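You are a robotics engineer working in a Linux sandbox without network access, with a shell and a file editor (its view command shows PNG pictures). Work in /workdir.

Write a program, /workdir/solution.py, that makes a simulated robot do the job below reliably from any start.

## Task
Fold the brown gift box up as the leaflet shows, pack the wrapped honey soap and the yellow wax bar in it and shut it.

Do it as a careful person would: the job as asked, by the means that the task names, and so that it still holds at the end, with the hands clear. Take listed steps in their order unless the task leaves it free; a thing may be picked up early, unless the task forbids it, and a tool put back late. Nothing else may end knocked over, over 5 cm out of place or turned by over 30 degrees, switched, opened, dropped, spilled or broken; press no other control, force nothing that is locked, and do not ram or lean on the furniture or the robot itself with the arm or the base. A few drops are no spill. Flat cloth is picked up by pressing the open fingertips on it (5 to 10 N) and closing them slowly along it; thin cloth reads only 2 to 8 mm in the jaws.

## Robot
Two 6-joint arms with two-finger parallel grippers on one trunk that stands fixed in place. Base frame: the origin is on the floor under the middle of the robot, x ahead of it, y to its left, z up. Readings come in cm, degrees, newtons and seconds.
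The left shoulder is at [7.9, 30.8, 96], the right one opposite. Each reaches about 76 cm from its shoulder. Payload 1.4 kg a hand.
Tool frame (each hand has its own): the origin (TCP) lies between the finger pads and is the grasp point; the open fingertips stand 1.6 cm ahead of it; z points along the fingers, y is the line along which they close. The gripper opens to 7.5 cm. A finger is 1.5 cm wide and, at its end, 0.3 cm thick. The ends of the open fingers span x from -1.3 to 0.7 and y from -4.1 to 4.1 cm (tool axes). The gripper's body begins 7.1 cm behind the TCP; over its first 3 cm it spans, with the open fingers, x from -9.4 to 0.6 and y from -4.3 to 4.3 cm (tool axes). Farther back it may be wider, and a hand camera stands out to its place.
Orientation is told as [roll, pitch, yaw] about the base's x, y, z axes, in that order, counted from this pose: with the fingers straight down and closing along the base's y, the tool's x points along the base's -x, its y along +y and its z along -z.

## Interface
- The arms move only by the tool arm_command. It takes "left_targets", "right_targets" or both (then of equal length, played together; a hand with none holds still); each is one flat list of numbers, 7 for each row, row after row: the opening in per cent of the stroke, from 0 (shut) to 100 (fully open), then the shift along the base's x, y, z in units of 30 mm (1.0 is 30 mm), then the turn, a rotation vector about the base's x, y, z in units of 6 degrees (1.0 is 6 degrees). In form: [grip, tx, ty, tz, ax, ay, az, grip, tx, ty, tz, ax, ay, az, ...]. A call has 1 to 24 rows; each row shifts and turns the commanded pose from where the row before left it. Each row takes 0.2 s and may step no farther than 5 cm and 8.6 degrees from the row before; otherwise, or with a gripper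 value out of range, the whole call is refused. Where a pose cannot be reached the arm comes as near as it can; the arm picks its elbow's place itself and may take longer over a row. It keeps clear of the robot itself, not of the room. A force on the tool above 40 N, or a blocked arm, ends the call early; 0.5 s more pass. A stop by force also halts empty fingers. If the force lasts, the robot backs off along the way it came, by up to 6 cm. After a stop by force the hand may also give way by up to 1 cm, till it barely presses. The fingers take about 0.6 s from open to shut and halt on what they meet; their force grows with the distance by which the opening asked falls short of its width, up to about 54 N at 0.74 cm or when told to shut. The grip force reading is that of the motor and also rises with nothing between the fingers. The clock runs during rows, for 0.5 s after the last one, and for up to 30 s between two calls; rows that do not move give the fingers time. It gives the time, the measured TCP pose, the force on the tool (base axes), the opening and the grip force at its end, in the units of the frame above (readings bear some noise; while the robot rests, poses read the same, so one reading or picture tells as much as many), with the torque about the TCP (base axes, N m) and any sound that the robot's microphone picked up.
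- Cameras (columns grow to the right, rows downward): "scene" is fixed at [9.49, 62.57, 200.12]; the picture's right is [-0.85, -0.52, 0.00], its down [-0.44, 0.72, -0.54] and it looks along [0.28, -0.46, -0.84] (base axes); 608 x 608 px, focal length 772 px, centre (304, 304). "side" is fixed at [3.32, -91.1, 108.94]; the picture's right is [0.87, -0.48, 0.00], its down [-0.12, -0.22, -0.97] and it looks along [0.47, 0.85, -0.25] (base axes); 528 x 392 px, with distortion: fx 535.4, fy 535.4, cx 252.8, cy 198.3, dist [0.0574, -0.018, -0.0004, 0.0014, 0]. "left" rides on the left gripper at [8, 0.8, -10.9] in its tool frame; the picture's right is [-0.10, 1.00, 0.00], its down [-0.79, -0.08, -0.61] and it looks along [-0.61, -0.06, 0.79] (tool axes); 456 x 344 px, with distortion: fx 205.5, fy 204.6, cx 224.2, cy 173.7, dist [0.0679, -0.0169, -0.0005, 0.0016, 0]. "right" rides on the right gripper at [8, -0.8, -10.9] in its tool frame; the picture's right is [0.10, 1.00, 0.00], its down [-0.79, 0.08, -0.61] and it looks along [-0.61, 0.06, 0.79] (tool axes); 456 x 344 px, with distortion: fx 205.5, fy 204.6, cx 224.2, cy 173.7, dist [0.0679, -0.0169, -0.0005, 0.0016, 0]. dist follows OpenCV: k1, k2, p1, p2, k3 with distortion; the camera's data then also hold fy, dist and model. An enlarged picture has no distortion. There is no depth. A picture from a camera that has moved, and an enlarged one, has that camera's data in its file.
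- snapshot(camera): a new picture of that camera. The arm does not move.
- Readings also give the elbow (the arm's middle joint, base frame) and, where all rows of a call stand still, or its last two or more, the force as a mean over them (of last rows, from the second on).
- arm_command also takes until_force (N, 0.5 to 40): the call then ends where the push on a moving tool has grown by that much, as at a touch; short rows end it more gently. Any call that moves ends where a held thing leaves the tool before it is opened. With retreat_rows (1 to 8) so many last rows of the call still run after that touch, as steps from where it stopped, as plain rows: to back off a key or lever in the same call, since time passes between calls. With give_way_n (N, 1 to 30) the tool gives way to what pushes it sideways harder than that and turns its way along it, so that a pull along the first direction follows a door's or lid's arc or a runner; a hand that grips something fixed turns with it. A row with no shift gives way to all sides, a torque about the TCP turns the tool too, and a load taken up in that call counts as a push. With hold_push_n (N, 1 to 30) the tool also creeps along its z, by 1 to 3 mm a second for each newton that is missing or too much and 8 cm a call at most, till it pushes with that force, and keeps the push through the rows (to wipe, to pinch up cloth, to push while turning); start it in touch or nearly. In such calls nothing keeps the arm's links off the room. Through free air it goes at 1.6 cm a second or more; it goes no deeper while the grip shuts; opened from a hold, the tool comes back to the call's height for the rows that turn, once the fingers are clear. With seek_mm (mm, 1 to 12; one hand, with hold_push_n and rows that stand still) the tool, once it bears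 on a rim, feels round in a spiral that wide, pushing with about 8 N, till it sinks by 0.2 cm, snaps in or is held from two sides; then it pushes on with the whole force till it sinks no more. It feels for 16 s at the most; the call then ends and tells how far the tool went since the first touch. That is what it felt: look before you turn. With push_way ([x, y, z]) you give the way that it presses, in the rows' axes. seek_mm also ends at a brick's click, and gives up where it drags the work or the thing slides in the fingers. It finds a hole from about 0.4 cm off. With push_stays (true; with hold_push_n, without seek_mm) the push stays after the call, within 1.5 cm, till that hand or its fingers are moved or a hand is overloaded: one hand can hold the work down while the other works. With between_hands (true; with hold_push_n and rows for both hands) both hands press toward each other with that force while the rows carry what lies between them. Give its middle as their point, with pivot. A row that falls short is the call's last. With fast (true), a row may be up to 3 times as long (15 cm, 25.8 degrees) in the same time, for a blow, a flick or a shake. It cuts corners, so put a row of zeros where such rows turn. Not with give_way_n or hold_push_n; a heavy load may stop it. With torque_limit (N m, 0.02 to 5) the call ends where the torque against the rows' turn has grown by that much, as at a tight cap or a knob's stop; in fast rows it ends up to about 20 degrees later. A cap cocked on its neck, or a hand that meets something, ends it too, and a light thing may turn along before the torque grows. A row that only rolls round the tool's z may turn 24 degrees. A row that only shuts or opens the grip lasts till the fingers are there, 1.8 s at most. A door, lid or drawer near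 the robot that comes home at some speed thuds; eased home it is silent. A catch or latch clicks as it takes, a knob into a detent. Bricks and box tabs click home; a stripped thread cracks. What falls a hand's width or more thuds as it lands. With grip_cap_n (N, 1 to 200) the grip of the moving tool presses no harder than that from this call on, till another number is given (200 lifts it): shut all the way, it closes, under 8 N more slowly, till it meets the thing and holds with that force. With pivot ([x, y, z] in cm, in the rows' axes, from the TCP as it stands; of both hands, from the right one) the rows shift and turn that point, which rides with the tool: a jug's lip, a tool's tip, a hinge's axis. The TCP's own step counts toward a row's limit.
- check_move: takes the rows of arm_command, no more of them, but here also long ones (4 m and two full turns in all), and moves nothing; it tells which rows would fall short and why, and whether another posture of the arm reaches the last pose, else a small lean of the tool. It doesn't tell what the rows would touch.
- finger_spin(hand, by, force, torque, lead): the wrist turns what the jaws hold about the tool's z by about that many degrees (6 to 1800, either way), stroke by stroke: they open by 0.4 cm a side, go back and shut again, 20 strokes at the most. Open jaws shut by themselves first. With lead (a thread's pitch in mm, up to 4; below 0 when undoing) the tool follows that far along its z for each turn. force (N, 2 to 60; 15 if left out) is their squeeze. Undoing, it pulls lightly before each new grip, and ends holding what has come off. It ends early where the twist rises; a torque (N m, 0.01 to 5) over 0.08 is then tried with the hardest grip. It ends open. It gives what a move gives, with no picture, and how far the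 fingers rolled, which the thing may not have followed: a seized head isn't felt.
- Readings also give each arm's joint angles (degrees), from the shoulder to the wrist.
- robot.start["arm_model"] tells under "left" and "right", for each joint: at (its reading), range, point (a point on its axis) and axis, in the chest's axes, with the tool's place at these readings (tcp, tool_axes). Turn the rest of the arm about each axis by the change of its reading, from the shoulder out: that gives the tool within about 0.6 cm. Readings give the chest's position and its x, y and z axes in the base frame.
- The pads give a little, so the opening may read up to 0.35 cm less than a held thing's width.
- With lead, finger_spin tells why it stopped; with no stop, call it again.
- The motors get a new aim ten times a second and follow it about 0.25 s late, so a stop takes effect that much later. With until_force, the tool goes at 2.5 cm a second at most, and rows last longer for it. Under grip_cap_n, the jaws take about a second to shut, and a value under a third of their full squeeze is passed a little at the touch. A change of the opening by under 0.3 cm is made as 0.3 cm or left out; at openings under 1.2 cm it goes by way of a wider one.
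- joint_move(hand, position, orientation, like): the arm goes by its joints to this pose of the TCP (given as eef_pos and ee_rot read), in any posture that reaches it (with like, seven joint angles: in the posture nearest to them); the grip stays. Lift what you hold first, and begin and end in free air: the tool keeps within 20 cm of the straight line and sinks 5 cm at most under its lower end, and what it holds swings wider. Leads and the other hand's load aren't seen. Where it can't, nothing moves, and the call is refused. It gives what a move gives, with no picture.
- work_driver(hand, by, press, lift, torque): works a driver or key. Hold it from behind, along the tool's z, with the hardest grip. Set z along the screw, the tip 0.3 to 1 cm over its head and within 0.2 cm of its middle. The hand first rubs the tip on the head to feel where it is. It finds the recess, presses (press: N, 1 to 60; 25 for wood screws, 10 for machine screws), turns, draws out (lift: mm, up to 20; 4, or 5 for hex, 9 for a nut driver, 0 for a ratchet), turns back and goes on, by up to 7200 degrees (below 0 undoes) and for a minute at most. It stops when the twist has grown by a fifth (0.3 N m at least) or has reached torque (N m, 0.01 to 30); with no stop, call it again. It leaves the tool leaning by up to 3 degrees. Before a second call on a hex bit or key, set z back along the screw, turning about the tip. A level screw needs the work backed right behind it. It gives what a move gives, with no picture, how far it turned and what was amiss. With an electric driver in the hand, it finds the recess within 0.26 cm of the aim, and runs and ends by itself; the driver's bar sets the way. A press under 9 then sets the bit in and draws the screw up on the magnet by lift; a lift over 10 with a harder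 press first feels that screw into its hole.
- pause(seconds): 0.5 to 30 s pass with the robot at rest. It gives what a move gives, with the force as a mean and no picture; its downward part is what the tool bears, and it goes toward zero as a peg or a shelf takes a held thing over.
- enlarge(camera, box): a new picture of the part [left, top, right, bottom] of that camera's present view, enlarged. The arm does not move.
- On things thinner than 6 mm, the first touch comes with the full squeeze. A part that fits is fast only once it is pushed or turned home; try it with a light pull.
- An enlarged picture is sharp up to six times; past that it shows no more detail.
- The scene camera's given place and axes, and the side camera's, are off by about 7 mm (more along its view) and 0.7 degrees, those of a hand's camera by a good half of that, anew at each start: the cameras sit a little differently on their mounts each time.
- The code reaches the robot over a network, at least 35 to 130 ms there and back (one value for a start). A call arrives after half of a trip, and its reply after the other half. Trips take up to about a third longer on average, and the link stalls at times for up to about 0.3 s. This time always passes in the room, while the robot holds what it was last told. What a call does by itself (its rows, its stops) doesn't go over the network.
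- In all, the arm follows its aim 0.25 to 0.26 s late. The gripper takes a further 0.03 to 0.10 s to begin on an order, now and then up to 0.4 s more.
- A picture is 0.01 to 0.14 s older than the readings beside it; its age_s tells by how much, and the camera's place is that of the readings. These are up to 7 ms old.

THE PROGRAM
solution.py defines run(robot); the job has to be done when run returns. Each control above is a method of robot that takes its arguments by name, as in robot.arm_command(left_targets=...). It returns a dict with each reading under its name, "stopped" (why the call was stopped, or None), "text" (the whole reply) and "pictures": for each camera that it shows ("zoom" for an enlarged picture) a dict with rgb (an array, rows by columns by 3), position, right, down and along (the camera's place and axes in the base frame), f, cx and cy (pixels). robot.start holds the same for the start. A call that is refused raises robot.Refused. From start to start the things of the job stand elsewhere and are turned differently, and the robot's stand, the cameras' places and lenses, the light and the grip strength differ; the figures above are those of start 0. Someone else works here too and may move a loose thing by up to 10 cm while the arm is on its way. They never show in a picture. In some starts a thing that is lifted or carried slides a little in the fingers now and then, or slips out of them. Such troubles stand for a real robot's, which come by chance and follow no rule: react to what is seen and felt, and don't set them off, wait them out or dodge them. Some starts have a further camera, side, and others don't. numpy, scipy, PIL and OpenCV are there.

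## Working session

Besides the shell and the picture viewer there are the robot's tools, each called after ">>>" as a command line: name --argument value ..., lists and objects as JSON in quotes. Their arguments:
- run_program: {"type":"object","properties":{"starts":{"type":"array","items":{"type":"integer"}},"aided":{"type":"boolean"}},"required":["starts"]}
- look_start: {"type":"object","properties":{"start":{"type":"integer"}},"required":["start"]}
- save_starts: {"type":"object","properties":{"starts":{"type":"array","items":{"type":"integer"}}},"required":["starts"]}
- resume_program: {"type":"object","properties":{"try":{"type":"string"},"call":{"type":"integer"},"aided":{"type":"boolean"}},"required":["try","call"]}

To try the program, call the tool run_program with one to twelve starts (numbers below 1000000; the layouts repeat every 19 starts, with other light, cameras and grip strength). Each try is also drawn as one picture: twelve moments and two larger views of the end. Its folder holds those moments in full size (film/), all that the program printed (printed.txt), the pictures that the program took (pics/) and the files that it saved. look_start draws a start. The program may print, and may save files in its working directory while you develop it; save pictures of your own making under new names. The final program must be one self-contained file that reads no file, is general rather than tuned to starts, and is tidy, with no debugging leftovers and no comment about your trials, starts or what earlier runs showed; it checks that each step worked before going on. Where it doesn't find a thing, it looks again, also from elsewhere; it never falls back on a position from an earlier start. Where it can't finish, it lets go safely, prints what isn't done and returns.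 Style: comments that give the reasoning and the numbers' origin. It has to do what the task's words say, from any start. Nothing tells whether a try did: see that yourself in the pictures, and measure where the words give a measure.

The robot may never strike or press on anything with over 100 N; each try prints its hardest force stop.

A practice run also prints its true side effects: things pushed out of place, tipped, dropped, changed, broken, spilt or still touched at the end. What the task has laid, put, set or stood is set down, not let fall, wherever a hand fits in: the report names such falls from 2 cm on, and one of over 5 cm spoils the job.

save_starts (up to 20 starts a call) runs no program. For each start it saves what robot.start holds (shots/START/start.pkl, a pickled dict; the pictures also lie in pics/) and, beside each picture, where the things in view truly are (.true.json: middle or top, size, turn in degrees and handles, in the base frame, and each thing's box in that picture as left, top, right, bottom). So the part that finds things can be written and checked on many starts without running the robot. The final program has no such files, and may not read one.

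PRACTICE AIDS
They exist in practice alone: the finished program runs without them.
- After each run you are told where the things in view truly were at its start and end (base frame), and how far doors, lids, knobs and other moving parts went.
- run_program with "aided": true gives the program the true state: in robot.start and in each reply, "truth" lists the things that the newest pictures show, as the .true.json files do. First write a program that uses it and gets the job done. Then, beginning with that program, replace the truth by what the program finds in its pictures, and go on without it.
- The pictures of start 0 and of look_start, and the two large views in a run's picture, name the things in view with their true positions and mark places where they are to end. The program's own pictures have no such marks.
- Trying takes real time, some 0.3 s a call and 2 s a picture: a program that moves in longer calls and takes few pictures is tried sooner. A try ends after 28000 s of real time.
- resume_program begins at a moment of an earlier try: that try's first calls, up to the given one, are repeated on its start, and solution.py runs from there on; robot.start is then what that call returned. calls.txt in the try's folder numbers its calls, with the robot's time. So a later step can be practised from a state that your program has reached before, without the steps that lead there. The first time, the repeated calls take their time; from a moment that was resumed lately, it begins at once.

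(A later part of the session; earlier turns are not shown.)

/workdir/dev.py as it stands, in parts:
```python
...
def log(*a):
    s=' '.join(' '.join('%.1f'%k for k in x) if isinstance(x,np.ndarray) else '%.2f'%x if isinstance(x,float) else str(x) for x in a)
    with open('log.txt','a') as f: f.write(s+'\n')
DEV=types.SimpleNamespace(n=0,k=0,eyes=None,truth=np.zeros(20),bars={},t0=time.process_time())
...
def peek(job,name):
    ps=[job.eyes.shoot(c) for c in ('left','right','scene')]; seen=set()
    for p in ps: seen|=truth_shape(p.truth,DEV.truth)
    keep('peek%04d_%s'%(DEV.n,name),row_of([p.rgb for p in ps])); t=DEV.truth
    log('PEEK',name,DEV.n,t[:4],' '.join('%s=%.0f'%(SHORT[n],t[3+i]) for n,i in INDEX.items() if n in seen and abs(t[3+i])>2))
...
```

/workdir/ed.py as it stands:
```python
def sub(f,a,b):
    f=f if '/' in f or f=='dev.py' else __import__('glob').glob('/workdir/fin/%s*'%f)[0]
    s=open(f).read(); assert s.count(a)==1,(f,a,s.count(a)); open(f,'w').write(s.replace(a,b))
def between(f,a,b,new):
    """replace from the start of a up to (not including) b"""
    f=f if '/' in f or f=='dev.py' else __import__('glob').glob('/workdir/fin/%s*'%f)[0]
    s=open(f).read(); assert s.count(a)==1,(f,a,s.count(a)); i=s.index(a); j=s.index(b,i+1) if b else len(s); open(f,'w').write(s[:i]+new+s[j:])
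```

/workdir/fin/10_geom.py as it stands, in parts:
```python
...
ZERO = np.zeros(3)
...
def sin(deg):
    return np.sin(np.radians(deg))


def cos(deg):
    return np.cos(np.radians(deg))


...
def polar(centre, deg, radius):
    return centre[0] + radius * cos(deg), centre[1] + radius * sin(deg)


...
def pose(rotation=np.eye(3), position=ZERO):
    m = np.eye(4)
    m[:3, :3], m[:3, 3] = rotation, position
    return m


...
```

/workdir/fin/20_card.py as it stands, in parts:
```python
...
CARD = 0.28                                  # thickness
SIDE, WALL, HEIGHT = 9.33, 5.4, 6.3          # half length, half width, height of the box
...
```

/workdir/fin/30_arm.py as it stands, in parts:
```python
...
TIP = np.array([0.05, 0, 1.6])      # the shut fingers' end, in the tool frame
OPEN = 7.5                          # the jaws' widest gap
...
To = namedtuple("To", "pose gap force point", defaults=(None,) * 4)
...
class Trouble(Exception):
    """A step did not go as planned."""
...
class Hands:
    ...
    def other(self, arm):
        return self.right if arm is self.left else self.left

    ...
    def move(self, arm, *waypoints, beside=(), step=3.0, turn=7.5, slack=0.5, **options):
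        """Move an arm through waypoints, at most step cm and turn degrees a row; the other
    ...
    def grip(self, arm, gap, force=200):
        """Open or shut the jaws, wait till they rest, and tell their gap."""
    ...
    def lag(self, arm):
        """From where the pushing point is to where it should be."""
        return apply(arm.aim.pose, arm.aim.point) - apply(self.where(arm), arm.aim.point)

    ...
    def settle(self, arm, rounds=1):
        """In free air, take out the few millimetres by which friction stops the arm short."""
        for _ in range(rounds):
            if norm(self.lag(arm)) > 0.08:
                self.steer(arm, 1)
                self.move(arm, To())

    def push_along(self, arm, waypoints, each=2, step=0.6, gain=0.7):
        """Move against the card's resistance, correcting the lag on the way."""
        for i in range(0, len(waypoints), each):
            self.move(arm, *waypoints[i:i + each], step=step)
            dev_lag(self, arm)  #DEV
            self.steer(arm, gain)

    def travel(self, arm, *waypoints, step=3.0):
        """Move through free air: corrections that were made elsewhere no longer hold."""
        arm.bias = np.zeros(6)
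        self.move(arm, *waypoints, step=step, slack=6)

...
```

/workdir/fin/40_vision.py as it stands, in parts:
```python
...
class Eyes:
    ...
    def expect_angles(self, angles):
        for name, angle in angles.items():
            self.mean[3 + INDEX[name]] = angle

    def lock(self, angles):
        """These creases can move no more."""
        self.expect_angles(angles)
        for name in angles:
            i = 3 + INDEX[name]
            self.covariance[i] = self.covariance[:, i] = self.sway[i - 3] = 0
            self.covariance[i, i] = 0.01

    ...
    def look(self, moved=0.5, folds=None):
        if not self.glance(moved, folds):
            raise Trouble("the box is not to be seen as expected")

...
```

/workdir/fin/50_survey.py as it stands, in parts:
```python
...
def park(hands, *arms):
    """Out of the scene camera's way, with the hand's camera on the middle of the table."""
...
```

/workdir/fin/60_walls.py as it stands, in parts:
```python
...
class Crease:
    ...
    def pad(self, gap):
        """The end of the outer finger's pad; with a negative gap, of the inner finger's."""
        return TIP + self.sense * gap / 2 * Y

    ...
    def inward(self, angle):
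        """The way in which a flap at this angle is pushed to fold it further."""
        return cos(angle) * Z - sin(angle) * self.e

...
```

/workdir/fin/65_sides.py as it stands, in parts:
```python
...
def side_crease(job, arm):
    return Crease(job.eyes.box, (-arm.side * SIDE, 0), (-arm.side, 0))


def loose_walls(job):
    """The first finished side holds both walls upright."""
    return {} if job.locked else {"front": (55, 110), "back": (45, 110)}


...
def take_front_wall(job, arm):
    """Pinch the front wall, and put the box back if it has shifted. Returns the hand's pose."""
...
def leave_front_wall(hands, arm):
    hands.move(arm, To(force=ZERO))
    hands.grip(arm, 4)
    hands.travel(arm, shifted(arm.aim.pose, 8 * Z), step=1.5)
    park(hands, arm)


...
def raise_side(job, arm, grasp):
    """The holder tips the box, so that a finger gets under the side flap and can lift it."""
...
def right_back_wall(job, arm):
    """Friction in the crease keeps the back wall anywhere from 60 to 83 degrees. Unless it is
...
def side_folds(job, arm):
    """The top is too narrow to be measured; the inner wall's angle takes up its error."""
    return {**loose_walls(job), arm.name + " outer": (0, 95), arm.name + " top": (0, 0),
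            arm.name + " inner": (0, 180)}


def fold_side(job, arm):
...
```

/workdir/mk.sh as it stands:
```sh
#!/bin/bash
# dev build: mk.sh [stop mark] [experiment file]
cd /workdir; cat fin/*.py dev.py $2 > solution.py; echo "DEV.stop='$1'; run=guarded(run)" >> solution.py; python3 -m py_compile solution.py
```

```bash
cd /workdir; cat dev.py; cat exp/g1.py; cat V.py
```

```text
import pickle, time, traceback, types, sys
def log(*a):
    s=' '.join(' '.join('%.1f'%k for k in x) if isinstance(x,np.ndarray) else '%.2f'%x if isinstance(x,float) else str(x) for x in a)
    with open('log.txt','a') as f: f.write(s+'\n')
DEV=types.SimpleNamespace(n=0,k=0,eyes=None,truth=np.zeros(20),bars={},t0=time.process_time())
TN={'front wall':'front','back wall':'back','lid':'lid','tuck flap':'tuck'}
for s_ in ('left ','right '): TN.update({s_+a:s_+b for a,b in (('front ear','front ear'),('back ear','back ear'),('outer wall','outer'),('wall top','top'),('inner wall','inner'),('lid wing','wing'))})
SHORT={n:(n if ' ' not in n else n[0].upper()+''.join(w[:2] for w in n.split()[1:])) for n in PANELS}
def truth_shape(tr,shape):
    seen=set()
    for t in tr or []:
        if t['name']=='brown gift box': shape[:3]=*t['centre'][:2],t['yaw']; shape[3]=t['tilt']; seen.add('box')
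        elif t['name'][15:] in TN and 'now' in t: shape[3+INDEX[TN[t['name'][15:]]]]=t['now']; seen.add(TN[t['name'][15:]])
        elif t['name'][0] in 'wy': DEV.bars[t['name']]=np.array([*t['centre'],t['yaw'],t['tilt']])
    return seen
def dev_call(h,control,r):
    DEV.n+=1
    if control in('arm_command','pause'):
        extra=[l for l in r['text'].split('\n') if not l.startswith(('t:','left_','right_','chest','left joints','right joints','stops so far','truth'))]
        if extra: log('  >>',DEV.n,' | '.join(extra)[:200])
def dev_lag(h,a):
    B=DEV.eyes.box; l=B[:3,:3].T@h.lag(a)
    if norm(l)>.7: log('  lag',DEV.n,a.name[0],apply(inverse(B),apply(a.aim.pose,a.aim.point)),'|',l)
def draw(p,shape,label=''):
    im=p.rgb.copy(); im[p.clear==0]=im[p.clear==0]//4*3+np.array([0,0,40],np.uint8); o=p.outline(panel_frames(shape)); m=np.abs(p.crossings(o,.35))<.35
    for q,f,k in zip(p.pixels(o.point),o.free,m): cv2.circle(im,(int(round(q[0])),int(round(q[1]))),1,(0,255,0) if k and f else (0,255,255) if k else (255,0,0) if f else (255,0,255),-1)
    cv2.putText(im,label,(3,16),0,.55,(255,255,0),2); return im
def keep(name,im): cv2.imwrite('%s.jpg'%name,im[...,::-1],[cv2.IMWRITE_JPEG_QUALITY,85])
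def row_of(ims): return np.hstack([cv2.resize(i,(int(i.shape[1]*347/i.shape[0]),347),interpolation=cv2.INTER_AREA) for i in ims])
def dev_fit(eyes,pictures,mean,cov,found,folds):
    DEV.eyes=eyes; DEV.k+=1; seen=set()
    for p in pictures: seen|=truth_shape(p.truth,DEV.truth)
    t=DEV.truth; s='fit%d c%d %s q%.2f/%d box %.1f %.1f %.0f'%(DEV.k,DEV.n,''.join(p.camera[0] for p in pictures),found.mean() if len(found) else 0,len(found),mean[0],mean[1],wrap(mean[2]))
    if 'box' in seen: s+=' (err %.1f %.1f %.0f%s)'%(mean[0]-t[0],mean[1]-t[1],wrap(mean[2]-t[2]),' tilt %d'%t[3] if t[3] else '')
    for n,i in INDEX.items():
        if n in folds or abs(mean[3+i]-eyes.mean[3+i])>5 or (n in seen and abs(mean[3+i]-t[3+i])>5): s+=' %s=%.0f'%(SHORT[n],mean[3+i])+('[%.0f]'%t[3+i] if n in seen else '')
    if len(pictures)==1 and not folds and 'box' in seen and len(found) and found.mean()>.8 and norm(mean[:2]-eyes.mean[:2])<.5 and np.max(eyes.sway)==0: return
    log(s); keep('fit%03d'%DEV.k,row_of([draw(p,mean[:20],'%d %s'%(DEV.k,p.camera)) for p in pictures]))
def peek(job,name):
    ps=[job.eyes.shoot(c) for c in ('left','right','scene')]; seen=set()
    for p in ps: seen|=truth_shape(p.truth,DEV.truth)
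    keep('peek%04d_%s'%(DEV.n,name),row_of([p.rgb for p in ps])); t=DEV.truth
    log('PEEK',name,DEV.n,t[:4],' '.join('%s=%.0f'%(SHORT[n],t[3+i]) for n,i in INDEX.items() if n in seen and abs(t[3+i])>2))
NOPIC=None
class _P(pickle.Pickler):
    def persistent_id(s,o):
        if isinstance(o,Picture): return 'class NOPIC'
        if type(o).__name__=='Robot' or getattr(o,'is_robot',0) is True: return 'robot'
        if isinstance(o,(type,types.FunctionType)) and globals().get(o.__name__) is o: return 'class '+o.__name__
def mark(job,name):
    with open('state_%s.pkl'%name,'wb') as f: _P(f).dump((job,DEV.n,DEV.k,DEV.truth))
    r=job.hands.reading; np.savetxt('state_%s.key'%name,[r['t'],*r['left_joint angles'],*r['right_joint angles']])
    log('MARK',name,'call',DEV.n,'t',job.hands.reading['t'],'cpu %.0f'%(time.process_time()-DEV.t0))
def restore(robot,path):
    class U(pickle.Unpickler):
        def persistent_load(s,i): return robot if i=='robot' else globals()[i[6:]]
    job,DEV.n,DEV.k,DEV.truth=U(open('/workdir/runs/'+path,'rb')).load(); DEV.eyes=job.eyes; return job
def guarded(f):
    def run(robot):
        try: f(robot)
        except Exception: log(traceback.format_exc()[-900:])
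        log('END calls',DEV.n,'cpu %.0f'%(time.process_time()-DEV.t0))
    return run
def dev_bar(bar,pictures,M,q):
    for p in pictures: truth_shape(p.truth,DEV.truth)
    t=DEV.bars.get('wrapped honey soap' if bar.name=='soap' else 'yellow wax bar'); DEV.k+=1
    s='bar%d c%d %s %s q%.2f at %.1f %.1f %.1f %.0f'%(DEV.k,DEV.n,bar.name[:4],''.join(p.camera[0] for p in pictures),q,M[0,3],M[1,3],M[2,3]-TABLE,yaw_of(M))
    if t is not None: s+=' (err %.1f %.1f %.1f %.0f%s)'%(*(M[:3,3]-t[:3]),wrap(yaw_of(M)-t[3],180),' tilt %d'%t[4] if t[4] else '')
    log(s); ims=[]
    for p in pictures:
        Q=p.pixels(apply(M,Bar.EDGES*bar.size/2)); c=Q.mean(0); r=max(np.abs(Q-c).max()*1.6,10); k=100/r
        im=cv2.warpAffine(p.rgb,np.array([[k,0,100-k*c[0]],[0,k,100-k*c[1]]]),(200,200))
        for x in (Q-c)*k+100: cv2.circle(im,(int(x[0]),int(x[1])),1,(0,0,255),-1)
        ims.append(im)
    keep('bar%03d'%DEV.k,np.hstack(ims))
MARKS='A back front B earsR ears right tray soap packed wingR wings tuck shut'.split()
DEV.step=-1; DEV.skip=-1; DEV.stop=None
def resumed(job,robot,plain=Job.__init__):
    import glob
    if robot.start['t']<1: plain(job,robot); DEV.eyes=job.eyes; return
    p=np.array(robot.start['left_joint angles']+robot.start['right_joint angles'])
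    for f in sorted(glob.glob('/workdir/runs/*/state_*.key'))[::-1]:
        k=np.loadtxt(f)
        if abs(k[0]-robot.start['t'])<.6 and np.abs(k[1:]-p).max()<.31:
            old=restore(robot,f[14:-4]+'.pkl'); DEV.skip=MARKS.index(f.split('_')[-1][:-4])
            vars(job).update({'laid_in':set(),**vars(old)})
            for a in old.hands.arms: vars(a).setdefault('trail',[]); vars(a).setdefault('stopped',False)
            return
Job.__init__=resumed
def skip_step():
    DEV.step+=1; return DEV.step<=DEV.skip
def end_step(job):
    if MARKS[DEV.step]=='shut': job.hands.wait(10); peek(job,'end')
    mark(job,MARKS[DEV.step]); return MARKS[DEV.step]==DEV.stop
def dev_mishap(job,e):
    log('MISHAP',DEV.n,str(e) if isinstance(e,Trouble) else traceback.format_exc()[-700:]); peek(job,'mishap')
def dev_held(bar,p,tool,grasp,seen,q):
    truth_shape(p.truth,DEV.truth); t=DEV.bars.get('wrapped honey soap' if bar.name=='soap' else 'yellow wax bar'); M=tool@inverse(grasp)
    log('held',DEV.n,bar.name[:4],'true-nominal',t[:3]-M[:3,3],'yaw %.0f tilt %d'%(wrap(t[3]-yaw_of(M),180),t[4]))
    pickle.dump(dict(rgb=p.rgb,eye=p.eye,f=p.f,cx=p.centre[0],cy=p.centre[1],tool=tool,grasp=grasp,t=t,name=bar.name,cloth=DEV.eyes.cloth[p.camera],shape=DEV.eyes.shape),open('held%04d.pkl'%DEV.n,'wb'))
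def adopt(robot,path):
    job=restore(robot,path); job.hands.reading=robot.start; return job
def angles_now(job,name,names):
    ps=[job.eyes.shoot(c) for c in ('left','right','scene')]
    for p in ps: truth_shape(p.truth,DEV.truth)
    keep('peek%04d_%s'%(DEV.n,name),row_of([p.rgb for p in ps])); log('PEEK',name,DEV.n,DEV.truth[:4],[round(DEV.truth[3+INDEX[n]]) for n in names],'clicks',job.hands.clicks)
def run(robot):
    job=adopt(robot,'076_start105/state_right.pkl'); hands,eyes=job.hands,job.eyes; arm=hands.left
    eyes.lock({'left outer':90,'left top':80,'left inner':100}); eyes.look(moved=1)
    N=['left outer','left top','left inner','back','front']; c0=hands.clicks
    crease=side_crease(job,arm)
    rotation = axes(-Z, crease.e)
    def at(w): return tool_at(crease.origin - 0.85 * crease.e - crease.t + (HEIGHT + 0.45 + w) * Z, rotation)
    hands.travel(arm, To(at(5), 0, ZERO, TIP), at(1)); hands.settle(arm,2)
    hands.move(arm, at(0), To(force=-5 * Z), step=0.4)
    for f in (8,12,16,20,25,30):
        hands.move(arm, To(force=-f * Z), To()); angles_now(job,'a%d'%f,N); log(hands.lag(arm),np.array(hands.reading['left_contact_force']))
        if hands.clicks>c0+1: break
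    let_go(hands, arm); hands.travel(arm, at(6))
    if hands.clicks<c0+2:
        def at(e, w, gap=0): return crease.pose(e, w, 0, -3, -gap, back=18)
        park(hands,arm)
        hands.travel(arm,To(at(-1.8,10,3),3,ZERO,crease.pad(-.96)),at(-1.8,3.5,3),step=1.5); hands.settle(arm)
        for g,f in ((6,14),(10,21),(15,30),(25,30)):
            log('gap',hands.grip(arm,0,g)); hands.move(arm,To(force=-f*Z),To()); angles_now(job,'c%d'%g,N); log(hands.lag(arm)); hands.move(arm,To(force=ZERO))
            if hands.clicks>c0+1: break
        hands.grip(arm,3); hands.travel(arm,at(-1.8,10,3))
    park(hands,arm); angles_now(job,'end',N)
import glob,pickle,json,time,os
from PIL import Image
for f in sorted(glob.glob('/workdir/fin/*.py'))+['/workdir/dev.py']: exec(compile(open(f).read(),f,'exec'))
np.set_printoptions(precision=2,suppress=True,linewidth=170)
def rundir(run='last'): return sorted(glob.glob('/workdir/runs/*'))[-1] if run=='last' else sorted(glob.glob('/workdir/runs/%s*'%run))[-1]
def tile(T,cols,S=None):
    if S: T=[cv2.resize(t,(S,int(t.shape[0]*S/t.shape[1])),interpolation=cv2.INTER_AREA) for t in T]
    h=max(t.shape[0] for t in T); w=max(t.shape[1] for t in T); W=np.zeros((h*((len(T)+cols-1)//cols),w*cols,3),np.uint8)
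    for i,t in enumerate(T): W[i//cols*h:i//cols*h+t.shape[0],i%cols*w:i%cols*w+t.shape[1]]=t
    Image.fromarray(W).save('/workdir/pics/sheet.png')
def shot(s): return pickle.load(open('/workdir/shots/%d/start.pkl'%s,'rb'))
def shot_truth(s):
    tr={}
    for f in glob.glob(f'/workdir/shots/{s}/pics/*.true.json'):
        for t in json.load(open(f))['things']: tr[t['name']]=t
    return tr
def load_pics(path):
    out=[]
    for d in pickle.load(open(path,'rb')):
        p=Picture(d['camera'],d,lambda e:d['eye'],None); p.clear=np.unpackbits(d['clear'])[:p.light.size].reshape(p.light.shape); p.balance(d['cloth']); out.append(p)
    return out
def view(fs,cols=3,S=None):
    tile([np.array(Image.open(f).convert('RGB')) for f in fs],cols,S)
```

```bash
cd /workdir; ls shots | sort -n | tr '\n' ' '; echo; ls runs | tail -14 | tr '\n' ' '; echo; for s in 100 103; do echo == $s; grep -E '^bar|MISHAP|STEP' runs/076_start$s/log.txt | head -30 | cut -c1-140; done; ls runs/076_start100 | head -30 | tr '\n' ' '; ls runs/076_start100/pics | head -8
```

```text
0 1 2 3 4 5 6 7 8 9 10 11 12 13 14 15 16 17 18 
072_start5 073_start1 074_start1 075_start1 076_start100 076_start101 076_start102 076_start103 076_start104 076_start105 076_start106 076_start107 077_start105 078_start105 
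== 100
STEP lay the blank out 0
bar27 c51 soap lll q0.77 at 55.9 22.0 1.0 19 (err 1.0 -0.2 0.0 -2)
bar28 c51 soap ll q0.40 at 30.0 -69.3 1.0 0 (err -24.9 -91.5 0.0 -21)
bar29 c51 soap lll q0.45 at 44.1 -69.3 1.0 95 (err -10.8 -91.5 0.0 74)
bar30 c51 wax  rss q0.98 at 43.3 -32.4 0.8 128 (err 0.6 -0.8 0.0 -1)
bar31 c54 soap l q0.89 at 56.1 22.0 1.0 22 (err 1.2 -0.2 0.0 1)
bar32 c72 soap l q0.88 at 40.0 38.9 1.0 -1 (err 1.4 0.0 0.0 -1)
bar33 c77 wax  r q0.97 at 43.5 -32.2 0.8 128 (err 0.8 -0.6 0.0 -1)
bar34 c95 wax  r q0.35 at 46.5 -41.0 0.8 130 (err 7.3 -2.7 0.0 -50)
bar35 c98 wax  s q0.25 at 42.7 -36.6 0.8 82 (err 3.5 1.7 0.0 82)
bar36 c100 wax  sr q0.24 at 40.7 -35.1 0.8 137 (err 1.5 3.2 0.0 -43)
bar37 c102 wax  rsr q0.23 at 41.4 -35.3 0.8 137 (err 2.2 3.0 0.0 -43)
bar38 c104 wax  rrs q0.22 at 41.0 -35.3 0.8 138 (err 1.8 3.0 0.0 -42)
bar39 c104 wax  rsr q0.57 at 39.3 -38.6 0.8 -1 (err 0.1 -0.3 0.0 -1)
bar40 c107 wax  rrs q0.22 at 41.0 -35.3 0.8 138 (err 1.8 3.0 0.0 -42)
bar41 c107 wax  rsr q0.57 at 39.3 -38.6 0.8 -1 (err 0.1 -0.3 0.0 -1)
bar42 c109 wax  rrs q0.22 at 41.0 -35.3 0.8 138 (err 1.8 3.0 0.0 -42)
bar43 c109 wax  rsr q0.57 at 39.3 -38.6 0.8 -1 (err 0.1 -0.3 0.0 -1)
bar44 c111 wax  rrs q0.22 at 41.0 -35.3 0.8 138 (err 1.8 3.0 0.0 -42)
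bar45 c111 wax  rsr q0.57 at 39.3 -38.6 0.8 -1 (err 0.1 -0.3 0.0 -1)
bar46 c113 wax  rrs q0.22 at 41.0 -35.3 0.8 138 (err 1.8 3.0 0.0 -42)
bar47 c113 wax  rsr q0.57 at 39.3 -38.6 0.8 -1 (err 0.1 -0.3 0.0 -1)
bar48 c116 wax  rrs q0.22 at 41.0 -35.3 0.8 138 (err 1.8 3.0 0.0 -42)
bar49 c116 wax  rsr q0.57 at 39.3 -38.6 0.8 -1 (err 0.1 -0.3 0.0 -1)
MISHAP 116 the wax bar was not found
STEP lay the blank out 1
bar75 c174 soap sls q0.98 at 39.6 39.1 1.0 -2 (err 1.0 0.2 0.0 -2)
bar76 c174 wax  rss q0.24 at 44.8 -40.3 0.8 151 (err 5.6 -2.0 0.0 -29)
bar77 c174 wax  rss q0.65 at 39.7 -38.8 0.8 -1 (err 0.5 -0.5 0.0 -1)
bar78 c174 wax  l q0.00 at 35.2 -68.4 0.8 -40 (err -4.0 -30.1 0.0 -40)
== 103
STEP lay the blank out 0
bar26 c51 soap lrr q0.54 at 71.2 -5.4 1.0 80 (err 47.3 -30.0 0.0 -56)
bar27 c51 soap lrl q0.49 at 71.2 10.5 1.0 91 (err 47.3 -14.1 0.0 -45)
bar28 c51 soap ssl q0.54 at 71.8 29.6 1.0 85 (err 47.9 5.0 0.0 -51)
bar29 c52 soap l q0.72 at 70.6 17.6 1.0 155 (err 46.7 -7.0 0.0 19)
bar30 c52 soap l q0.47 at 71.4 13.0 1.0 95 (err 47.5 -11.6 0.0 -41)
bar31 c52 soap l q0.45 at 71.3 9.5 1.0 89 (err 47.4 -15.1 0.0 -47)
bar32 c52 wax  rrl q0.83 at 34.6 -36.9 0.8 -7 (err -0.3 -0.5 0.0 1)
MISHAP 55 the move was stopped: stopped in row 5 (left hand): the force on the tool passed its limit at 40 N (the readings are from after th
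STEP lay the blank out 1
bar58 c115 soap sss q0.87 at 23.5 24.7 1.0 137 (err -0.4 0.1 0.0 1)
bar59 c115 wax  rrl q0.78 at 34.6 -36.8 0.8 -9 (err -0.3 -0.4 0.0 -1)
bar60 c115 wax  rrl q0.77 at 34.7 -36.8 0.8 -8 (err -0.2 -0.4 0.0 0)
bar61 c115 wax  sss q0.05 at 22.6 32.3 0.8 110 (err -12.3 68.7 0.0 -62)
bar62 c119 soap l q0.54 at 23.8 24.8 1.0 136 (err -0.1 0.2 0.0 0)
bar63 c122 soap s q0.86 at 23.5 24.7 1.0 137 (err -0.4 0.1 0.0 1)
bar64 c128 soap l q0.50 at 23.3 24.6 1.0 -24 (err -0.6 -0.0 0.0 20)
bar65 c131 soap s q0.86 at 23.5 24.7 1.0 137 (err -0.4 0.1 0.0 1)
bar66 c137 soap l q0.50 at 23.8 24.8 1.0 135 (err -0.1 0.2 0.0 -1)
bar67 c140 soap s q0.88 at 23.5 24.7 1.0 137 (err -0.4 0.1 0.0 1)
bar68 c146 soap l q0.41 at 23.2 24.5 1.0 -20 (err -0.7 -0.1 0.0 24)
bar69 c149 soap s q0.86 at 23.5 24.7 1.0 137 (err -0.4 0.1 0.0 1)
MISHAP 151 the soap could not be gripped
STEP lay the blank out 2
bar95 c209 soap ssl q0.55 at 72.3 29.6 1.0 88 (err 48.4 5.0 0.0 -48)
bar96 c209 soap sss q0.76 at 22.7 23.9 1.0 38 (err -1.2 -0.7 0.0 82)
bar97 c209 soap lrl q0.65 at 71.9 10.5 1.0 95 (err 48.0 -14.1 0.0 -41)
bar98 c209 wax  rrl q0.81 at 34.7 -36.8 0.8 -8 (err -0.2 -0.4 0.0 -0)
bar99 c213 soap l q0.00 at 25.6 36.0 1.0 45 (err 1.7 11.4 0.0 89)
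bar100 c216 soap s q0.82 at 22.6 23.8 1.0 46 (err -1.3 -0.8 0.0 -90)
bar027.jpg bar028.jpg bar029.jpg bar030.jpg bar031.jpg bar032.jpg bar033.jpg bar034.jpg bar035.jpg bar036.jpg bar037.jpg bar038.jpg bar039.jpg bar040.jpg bar041.jpg bar042.jpg bar043.jpg bar044.jpg bar045.jpg bar046.jpg bar047.jpg bar048.jpg bar049.jpg bar075.jpg bar076.jpg bar077.jpg bar078.jpg calls.txt film film.png 000_left.json
000_left.png
000_right.json
000_right.png
000_scene.json
000_scene.png
000_side.json
000_side.png
```

```bash
cd /workdir; for s in 100 101 102 104 105 106 107; do echo == $s; sed -n '/MARK ears call/,/MARK tray/p' runs/076_start$s/log.txt | grep -E 'die gap|click|STEP|PEEK die' | cut -c1-150 | head -22; done
```

```text
== 100
STEP lock the right side 0
PEEK die 453 37.1 1.1 -89.0 0.0 front=87 back=82 Rfrea=89 Rbaea=89 Rou=89 Rto=76 Rin=87 Lfrea=89 Lbaea=83
die gap 0.86
STEP lock the right side 1
PEEK die 496 36.9 0.9 -89.0 0.0 front=87 back=80 Rfrea=132 Rbaea=83 Rou=33 Rto=41 Rin=64 Lfrea=89 Lbaea=83
die gap 0.20
STEP lock the right side 2
PEEK die 539 36.8 0.8 -89.0 0.0 front=87 back=81 Rfrea=89 Rbaea=83 Rou=34 Rto=33 Rin=53 Lfrea=89 Lbaea=83
die gap 0.20
STEP lock the right side 3
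PEEK die 582 37.0 0.8 -89.0 0.0 front=87 back=81 Rfrea=89 Rbaea=83 Rou=33 Rto=34 Rin=54 Lfrea=89 Lbaea=83
die gap 0.20
STEP lock the right side 4
PEEK die 618 37.0 0.8 -89.0 0.0 front=87 back=80 Rfrea=90 Rbaea=83 Rou=34 Rto=34 Rin=54 Lfrea=89 Lbaea=83
die gap 0.20
== 101
STEP lock the right side 0
PEEK die 389 37.6 0.6 -88.0 0.0 front=87 back=84 Rfrea=90 Rbaea=90 Rou=90 Rto=90 Rin=73 Lfrea=88 Lbaea=84
die gap 0.87
  >> 409 heard: click, click
STEP lock the left side 0
PEEK die 449 37.9 0.0 -89.0 0.0 front=90 Rfrea=90 Rbaea=90 Rou=90 Rto=82 Rin=97 Lfrea=90 Lbaea=90 Lou=90 Lto=99 Lin=60
die gap 1.52
die gap 0.85
  >> 457 heard: click, click
== 102
STEP lock the right side 0
PEEK die 371 37.6 0.6 -90.0 0.0 front=87 back=83 Rfrea=89 Rbaea=89 Rou=89 Rto=85 Rin=78 Lfrea=87 Lbaea=84
die gap 0.84
  >> 377 heard: click, click
STEP lock the left side 0
PEEK die 425 37.7 0.3 -91.0 0.0 front=90 Rfrea=90 Rbaea=90 Rou=90 Rto=82 Rin=97 Lfrea=90 Lbaea=90 Lou=90 Lto=98 Lin=61
die gap 1.63
die gap 0.84
  >> 433 heard: click, click
== 104
STEP lock the right side 0
PEEK die 438 37.7 0.4 -89.0 0.0 front=87 back=83 Rfrea=90 Rbaea=89 Rou=89 Rto=88 Rin=73 Lfrea=88 Lbaea=84
die gap 0.84
  >> 444 heard: click, click
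STEP lock the left side 0
PEEK die 492 38.0 -0.1 -90.0 0.0 front=90 Rfrea=90 Rbaea=90 Rou=90 Rto=83 Rin=97 Lfrea=90 Lbaea=90 Lou=90 Lto=96 Lin=66
die gap 1.46
die gap 0.86
  >> 500 heard: click, click
== 105
STEP lock the right side 0
PEEK die 396 38.3 1.0 -89.0 0.0 front=87 back=84 Rfrea=90 Rbaea=91 Rou=90 Rto=91 Rin=72 Lfrea=89 Lbaea=83
die gap 0.89
  >> 415 heard: click, click
STEP lock the left side 0
PEEK die 456 38.7 0.4 -90.0 0.0 front=90 Rfrea=90 Rbaea=90 Rou=90 Rto=84 Rin=96 Lfrea=90 Lbaea=90 Lou=90 Lto=98 Lin=61
die gap 0.86
STEP lock the left side 1
STEP lock the left side 2
STEP lock the left side 3
STEP lock the left side 4
== 106
STEP lock the right side 0
PEEK die 371 38.8 -0.3 -90.0 0.0 front=87 back=83 Rfrea=89 Rbaea=89 Rou=89 Rto=81 Rin=82 Lfrea=88 Lbaea=85
die gap 0.84
  >> 376 heard: click, click
STEP lock the left side 0
PEEK die 424 38.8 -0.8 -90.0 0.0 front=90 Rfrea=90 Rbaea=90 Rou=90 Rto=81 Rin=98 Lfrea=90 Lbaea=90 Lou=90 Lto=98 Lin=61
die gap 1.30
die gap 0.86
  >> 432 heard: click, click
== 107
STEP lock the right side 0
PEEK die 351 37.6 0.7 -89.0 0.0 front=87 back=84 Rfrea=89 Rbaea=89 Rou=89 Rto=90 Rin=71 Lfrea=88 Lbaea=83
die gap 0.83
  >> 357 heard: click, click
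STEP lock the left side 0
PEEK die 405 38.0 -0.1 -90.0 0.0 front=90 Rfrea=90 Rbaea=90 Rou=90 Rto=82 Rin=97 Lfrea=90 Lbaea=90 Lou=90 Lto=94 Lin=66
die gap 1.53
die gap 0.84
  >> 413 heard: click, click
```

```bash
cd /workdir; sed -n '390,412p' runs/076_start101/calls.txt | cut -c1-150; sed -n '/PEEK die 389/,/MARK right/p' runs/076_start101/log.txt | cut -c1-200
```

```text
390 687.1 s arm_command
391 688.8 s arm_command
392 689.5 s arm_command
393 690.3 s arm_command
394 692.3 s arm_command
395 694.3 s arm_command
396 695.7 s arm_command
397 697.7 s arm_command
398 700.3 s arm_command
399 701.7 s arm_command
400 702.7 s arm_command
401 704.5 s arm_command
402 707.3 s arm_command
403 707.4 s enlarge
404 707.5 s enlarge
405 707.6 s enlarge
406 711.7 s arm_command
407 712.5 s arm_command
408 714.1 s arm_command
409 716.1 s arm_command
410 718.3 s arm_command
411 719.3 s arm_command
412 721.9 s arm_command
PEEK die 389 37.6 0.6 -88.0 0.0 front=87 back=84 Rfrea=90 Rbaea=90 Rou=90 Rto=90 Rin=73 Lfrea=88 Lbaea=84
die gap 0.87
fit78 c405 lrs q0.96/410 box 37.9 0.2 -88 (err 0.3 -0.3 1) front=88 back=82 Rbaea=84[90] Rou=90[90] Rto=67[73] Rin=123[106]
  >> 409 heard: click, click
fit79 c415 lrs q0.94/438 box 37.9 0.3 -88 (err 0.3 -0.2 1) front=88 back=87
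MARK right call 415 t 721.90 cpu 28
```

```bash
cd /workdir; sed -n '/PEEK die 453/,/PEEK die 539/p' runs/076_start100/log.txt | cut -c1-200; grep MARK runs/076_start10[015]/log.txt | cut -c1-90
```

```text
PEEK die 453 37.1 1.1 -89.0 0.0 front=87 back=82 Rfrea=89 Rbaea=89 Rou=89 Rto=76 Rin=87 Lfrea=89 Lbaea=83
die gap 0.86
fit123 c469 lrs q0.95/522 box 37.7 0.6 -89 (err 0.7 -0.3 -0) front=83 back=78 Rou=51[51] Rto=21[42] Rin=163[64]
STEP lock the right side 1
fit124 c483 lrs q0.88/377 box 37.7 0.4 -89 (err 0.8 -0.5 -0) front=87[87] back=81[81] Rto=17[42] Rin=166[64]
  lag 488 r 4.5 -3.0 6.8 | -0.9 0.2 0.3
  lag 489 r 4.7 -3.0 5.7 | -1.2 0.2 -0.0
  lag 490 r 5.2 -3.0 4.8 | -1.7 0.3 -0.7
  lag 491 r 5.8 -3.0 4.0 | -2.0 0.3 -0.1
  lag 492 r 6.6 -3.0 3.4 | 2.6 -0.5 0.5
  lag 493 r 7.3 -3.0 2.9 | 2.3 -0.8 0.2
PEEK die 496 36.9 0.9 -89.0 0.0 front=87 back=80 Rfrea=132 Rbaea=83 Rou=33 Rto=41 Rin=64 Lfrea=89 Lbaea=83
die gap 0.20
fit125 c512 lrs q0.93/520 box 37.6 0.5 -89 (err 0.7 -0.3 -0) front=83 back=77 Rou=31[34] Rto=19[32] Rin=62[50]
STEP lock the right side 2
fit126 c526 lrs q0.94/330 box 37.7 0.4 -90 (err 0.9 -0.4 -1) front=87[87] back=81[82] Rto=4[32] Rin=78[50]
  lag 531 r 4.5 -3.0 6.8 | -0.9 0.4 0.5
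  lag 532 r 4.7 -3.0 5.7 | -0.8 0.3 0.2
PEEK die 539 36.8 0.8 -89.0 0.0 front=87 back=81 Rfrea=89 Rbaea=83 Rou=34 Rto=33 Rin=53 Lfrea=89 Lbaea=83
runs/076_start100/log.txt:MARK A call 247 t 271.50 cpu 17
runs/076_start100/log.txt:MARK back call 302 t 397.30 cpu 20
runs/076_start100/log.txt:MARK front call 333 t 467.20 cpu 21
runs/076_start100/log.txt:MARK B call 346 t 488.70 cpu 23
runs/076_start100/log.txt:MARK earsR call 379 t 576.80 cpu 26
runs/076_start100/log.txt:MARK ears call 412 t 665.10 cpu 29
runs/076_start101/log.txt:MARK A call 183 t 214.70 cpu 10
runs/076_start101/log.txt:MARK back call 238 t 350.30 cpu 13
runs/076_start101/log.txt:MARK front call 269 t 421.90 cpu 15
runs/076_start101/log.txt:MARK B call 282 t 444.40 cpu 17
runs/076_start101/log.txt:MARK earsR call 315 t 533.50 cpu 20
runs/076_start101/log.txt:MARK ears call 348 t 622.10 cpu 23
runs/076_start101/log.txt:MARK right call 415 t 721.90 cpu 28
runs/076_start101/log.txt:MARK tray call 471 t 794.80 cpu 31
runs/076_start101/log.txt:MARK soap call 509 t 833.20 cpu 32
runs/076_start101/log.txt:MARK packed call 546 t 870.40 cpu 34
runs/076_start101/log.txt:MARK wingR call 586 t 935.80 cpu 36
runs/076_start101/log.txt:MARK wings call 619 t 997.50 cpu 37
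runs/076_start101/log.txt:MARK tuck call 645 t 1047.90 cpu 38
runs/076_start101/log.txt:MARK shut call 687 t 1137.10 cpu 40
runs/076_start105/log.txt:MARK A call 166 t 187.10 cpu 10
runs/076_start105/log.txt:MARK back call 245 t 379.50 cpu 14
runs/076_start105/log.txt:MARK front call 276 t 450.80 cpu 16
runs/076_start105/log.txt:MARK B call 289 t 473.70 cpu 18
runs/076_start105/log.txt:MARK earsR call 322 t 562.80 cpu 21
runs/076_start105/log.txt:MARK ears call 355 t 651.40 cpu 24
runs/076_start105/log.txt:MARK right call 422 t 751.30 cpu 30
```

```bash
cd /workdir; cat > /tmp/e1.py <<'EOF'
from ed import *
between('65','def roll_side(job, arm):','def side_folds', '''def over_side(crease, e, w, lean=50, gap=0):
    """The inner finger's pad at a place; with a negative gap, the outer finger's.
    Leaning back as the hand comes upright keeps the wrist off the lid."""
    return crease.pose(e, w, lean, -3, -gap, back=18 * max(0, 1 - lean / 50))


def roll_side(job, arm):
    """Stand the side flap up and roll its inner wall over the ears, with the open hand astride
    the wall; then squeeze the two walls together."""
    hands, eyes, crease = job.hands, job.eyes, side_crease(job, arm)
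    at = partial(over_side, crease)

    def rolled(angle, radius, lean, gap=None, clear=0):
        """The inner finger on the inner wall at this angle to the table; where no gap is given,
        the outer finger stays just clear of the outer wall."""
        e, w = polar(polar((0, HEIGHT + CARD / 2), min(angle - 20, 160), 0.68), angle, radius)
        e, w = e + CARD / 2 * sin(angle) + 0.3 * (angle < 180), w - CARD / 2 * cos(angle)
        gap, push = gap or clear - e, 3.5 * crease.inward(angle)
        return To(at(e, w, lean, gap), gap, push if angle <= 200 else push * Z, crease.pad(-gap))

    def stood_up(angle, radius, lean, gap, force=0):
        """The outer finger on the outer wall, the inner finger over what is bent already."""
        return To(at(*polar((0.2, 0), angle, radius), lean, -gap), gap, force * crease.inward(angle),
                  crease.pad(gap))

    under = min(eyes.angle(arm.name + " outer") - 6, 60)
    if eyes.angle(arm.name + " top") + eyes.angle(arm.name + " inner") < 45:
        hands.travel(arm, To(at(16, 12), 0, ZERO, TIP), at(15, 5, 58), at(*polar((0, 0), under, 10.5), 58), step=2)
        hands.push_along(arm, [To(at(*polar((0, 0.1), angle, 11)), force=1.1 * crease.inward(angle))
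                               for angle in (max(55, under + 8), 75, 90, 98)])
        hands.push_along(arm, [rolled(120, 4.5, 40, 2), rolled(140, 4.5, 28, 4), rolled(160, 4.3, 14, 6),
                               rolled(180, 4.2, 4, 6.2)])
        hands.push_along(arm, [rolled(195, 4.1, 0, clear=1)])
    else:       # it has been rolled before, and has sprung back
        hands.travel(arm, stood_up(40, 18, 55, OPEN), stood_up(25, 11, 58, OPEN), stood_up(under - 4, 5.3, 58, OPEN),
                     step=1.5)
        hands.push_along(arm, [stood_up(angle, 5.3, lean, gap, 3) for angle, lean, gap in (
            (62, 50, 7), (75, 42, 6.5), (86, 30, 6), (88, 14, 5.2))], each=1, gain=0.5)
    hands.push_along(arm, [rolled(angle, radius, 0, clear=clear) for angle, radius, clear in (
        (210, 4, 0.6), (225, 3.9, 0.3), (240, 3.9, 0.14), (252, 4, 0.14))], each=1)
    peek(job, "die")  #DEV
    # The finished wall is 0.96 thick. The tabs rub on the floor and get there in jerks.
    hands.move(arm, To(at(-0.82, 2.6, 0, 0.96), 1.6, ZERO, crease.pad(-0.96)))
    for _ in range(4):
        gap = hands.grip(arm, 0)
        log("die gap", gap)  #DEV
        if gap < 1.02:
            break
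        hands.grip(arm, gap + 0.6)
    if not 0.6 < gap < 1.2:
        raise Trouble("the inner wall is not between the fingers")


def seat_tabs(job, arm, clicks):
    """With the doubled wall in the jaws, stroke it down till both tabs have clicked. The grip
    must be light, so that the inner wall can slide on the outer. Then leave the wall."""
    hands, crease = job.hands, side_crease(job, arm)
    for squeeze, push in ((10, 21), (6, 15), (10, 22), (15, 30), (10, 26)):
        hands.grip(arm, 0, squeeze)
        hands.move(arm, To(force=-push * Z), To())
        log("seat", squeeze, push, hands.gap(arm), hands.lag(arm))  #DEV
        if hands.clicks < clicks: peek(job, "seat")  #DEV
        hands.move(arm, To(force=ZERO))
        if hands.clicks >= clicks:
            break
        hands.grip(arm, 1.6)
        hands.move(arm, over_side(crease, -0.82, 3.4, 0, 0.96), step=1)
    hands.grip(arm, 3)
    hands.travel(arm, over_side(crease, -1.8, 9, 0, 3), step=1)
    park(hands, arm)


''')
between('65','def fold_side(job, arm):',None,'''def fold_side(job, arm):
    hands, eyes, holder = job.hands, job.eyes, job.hands.other(arm)
    outer, top, inner = (f"{arm.name} {name}" for name in ("outer", "top", "inner"))
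    clicks = 2 * len(job.locked) + 2        # one for each tab
    if eyes.angle(outer) < 83:
        grasp = take_front_wall(job, holder)
        if eyes.angle(outer) < 20:
            raise_side(job, arm, grasp)
        else:
            hands.move(holder, To(force=-12 * Z))
        if eyes.angle("back") < 79:
            right_back_wall(job, arm)
        roll_side(job, arm)
        seat_tabs(job, arm, clicks)
        leave_front_wall(hands, holder)
    elif hands.clicks < clicks:             # the tabs have caught, but are not home
        crease = side_crease(job, arm)
        hands.travel(arm, To(over_side(crease, -1.8, 10, 0, 3), 3, ZERO, crease.pad(-0.96)))
        hands.move(arm, over_side(crease, -1.8, 3.4, 0, 3), step=1.5)
        hands.settle(arm)
        seat_tabs(job, arm, clicks)
    eyes.expect_angles({outer: 90, top: 80, inner: 100})
    eyes.look(moved=1.5, folds=side_folds(job, arm) if hands.clicks < clicks else loose_walls(job))
    if hands.clicks >= clicks:
        job.locked.append(arm)
        eyes.lock({outer: 90, top: 84, inner: 96, f"{arm.name} front ear": 90, f"{arm.name} back ear": 90})
        eyes.look(folds={"front": (85, 91), "back": (80, 91)})


''')
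EOF
python3 /tmp/e1.py; ./mk.sh tray; grep -n "def press_side" fin/*
```

```text
(no output)
```

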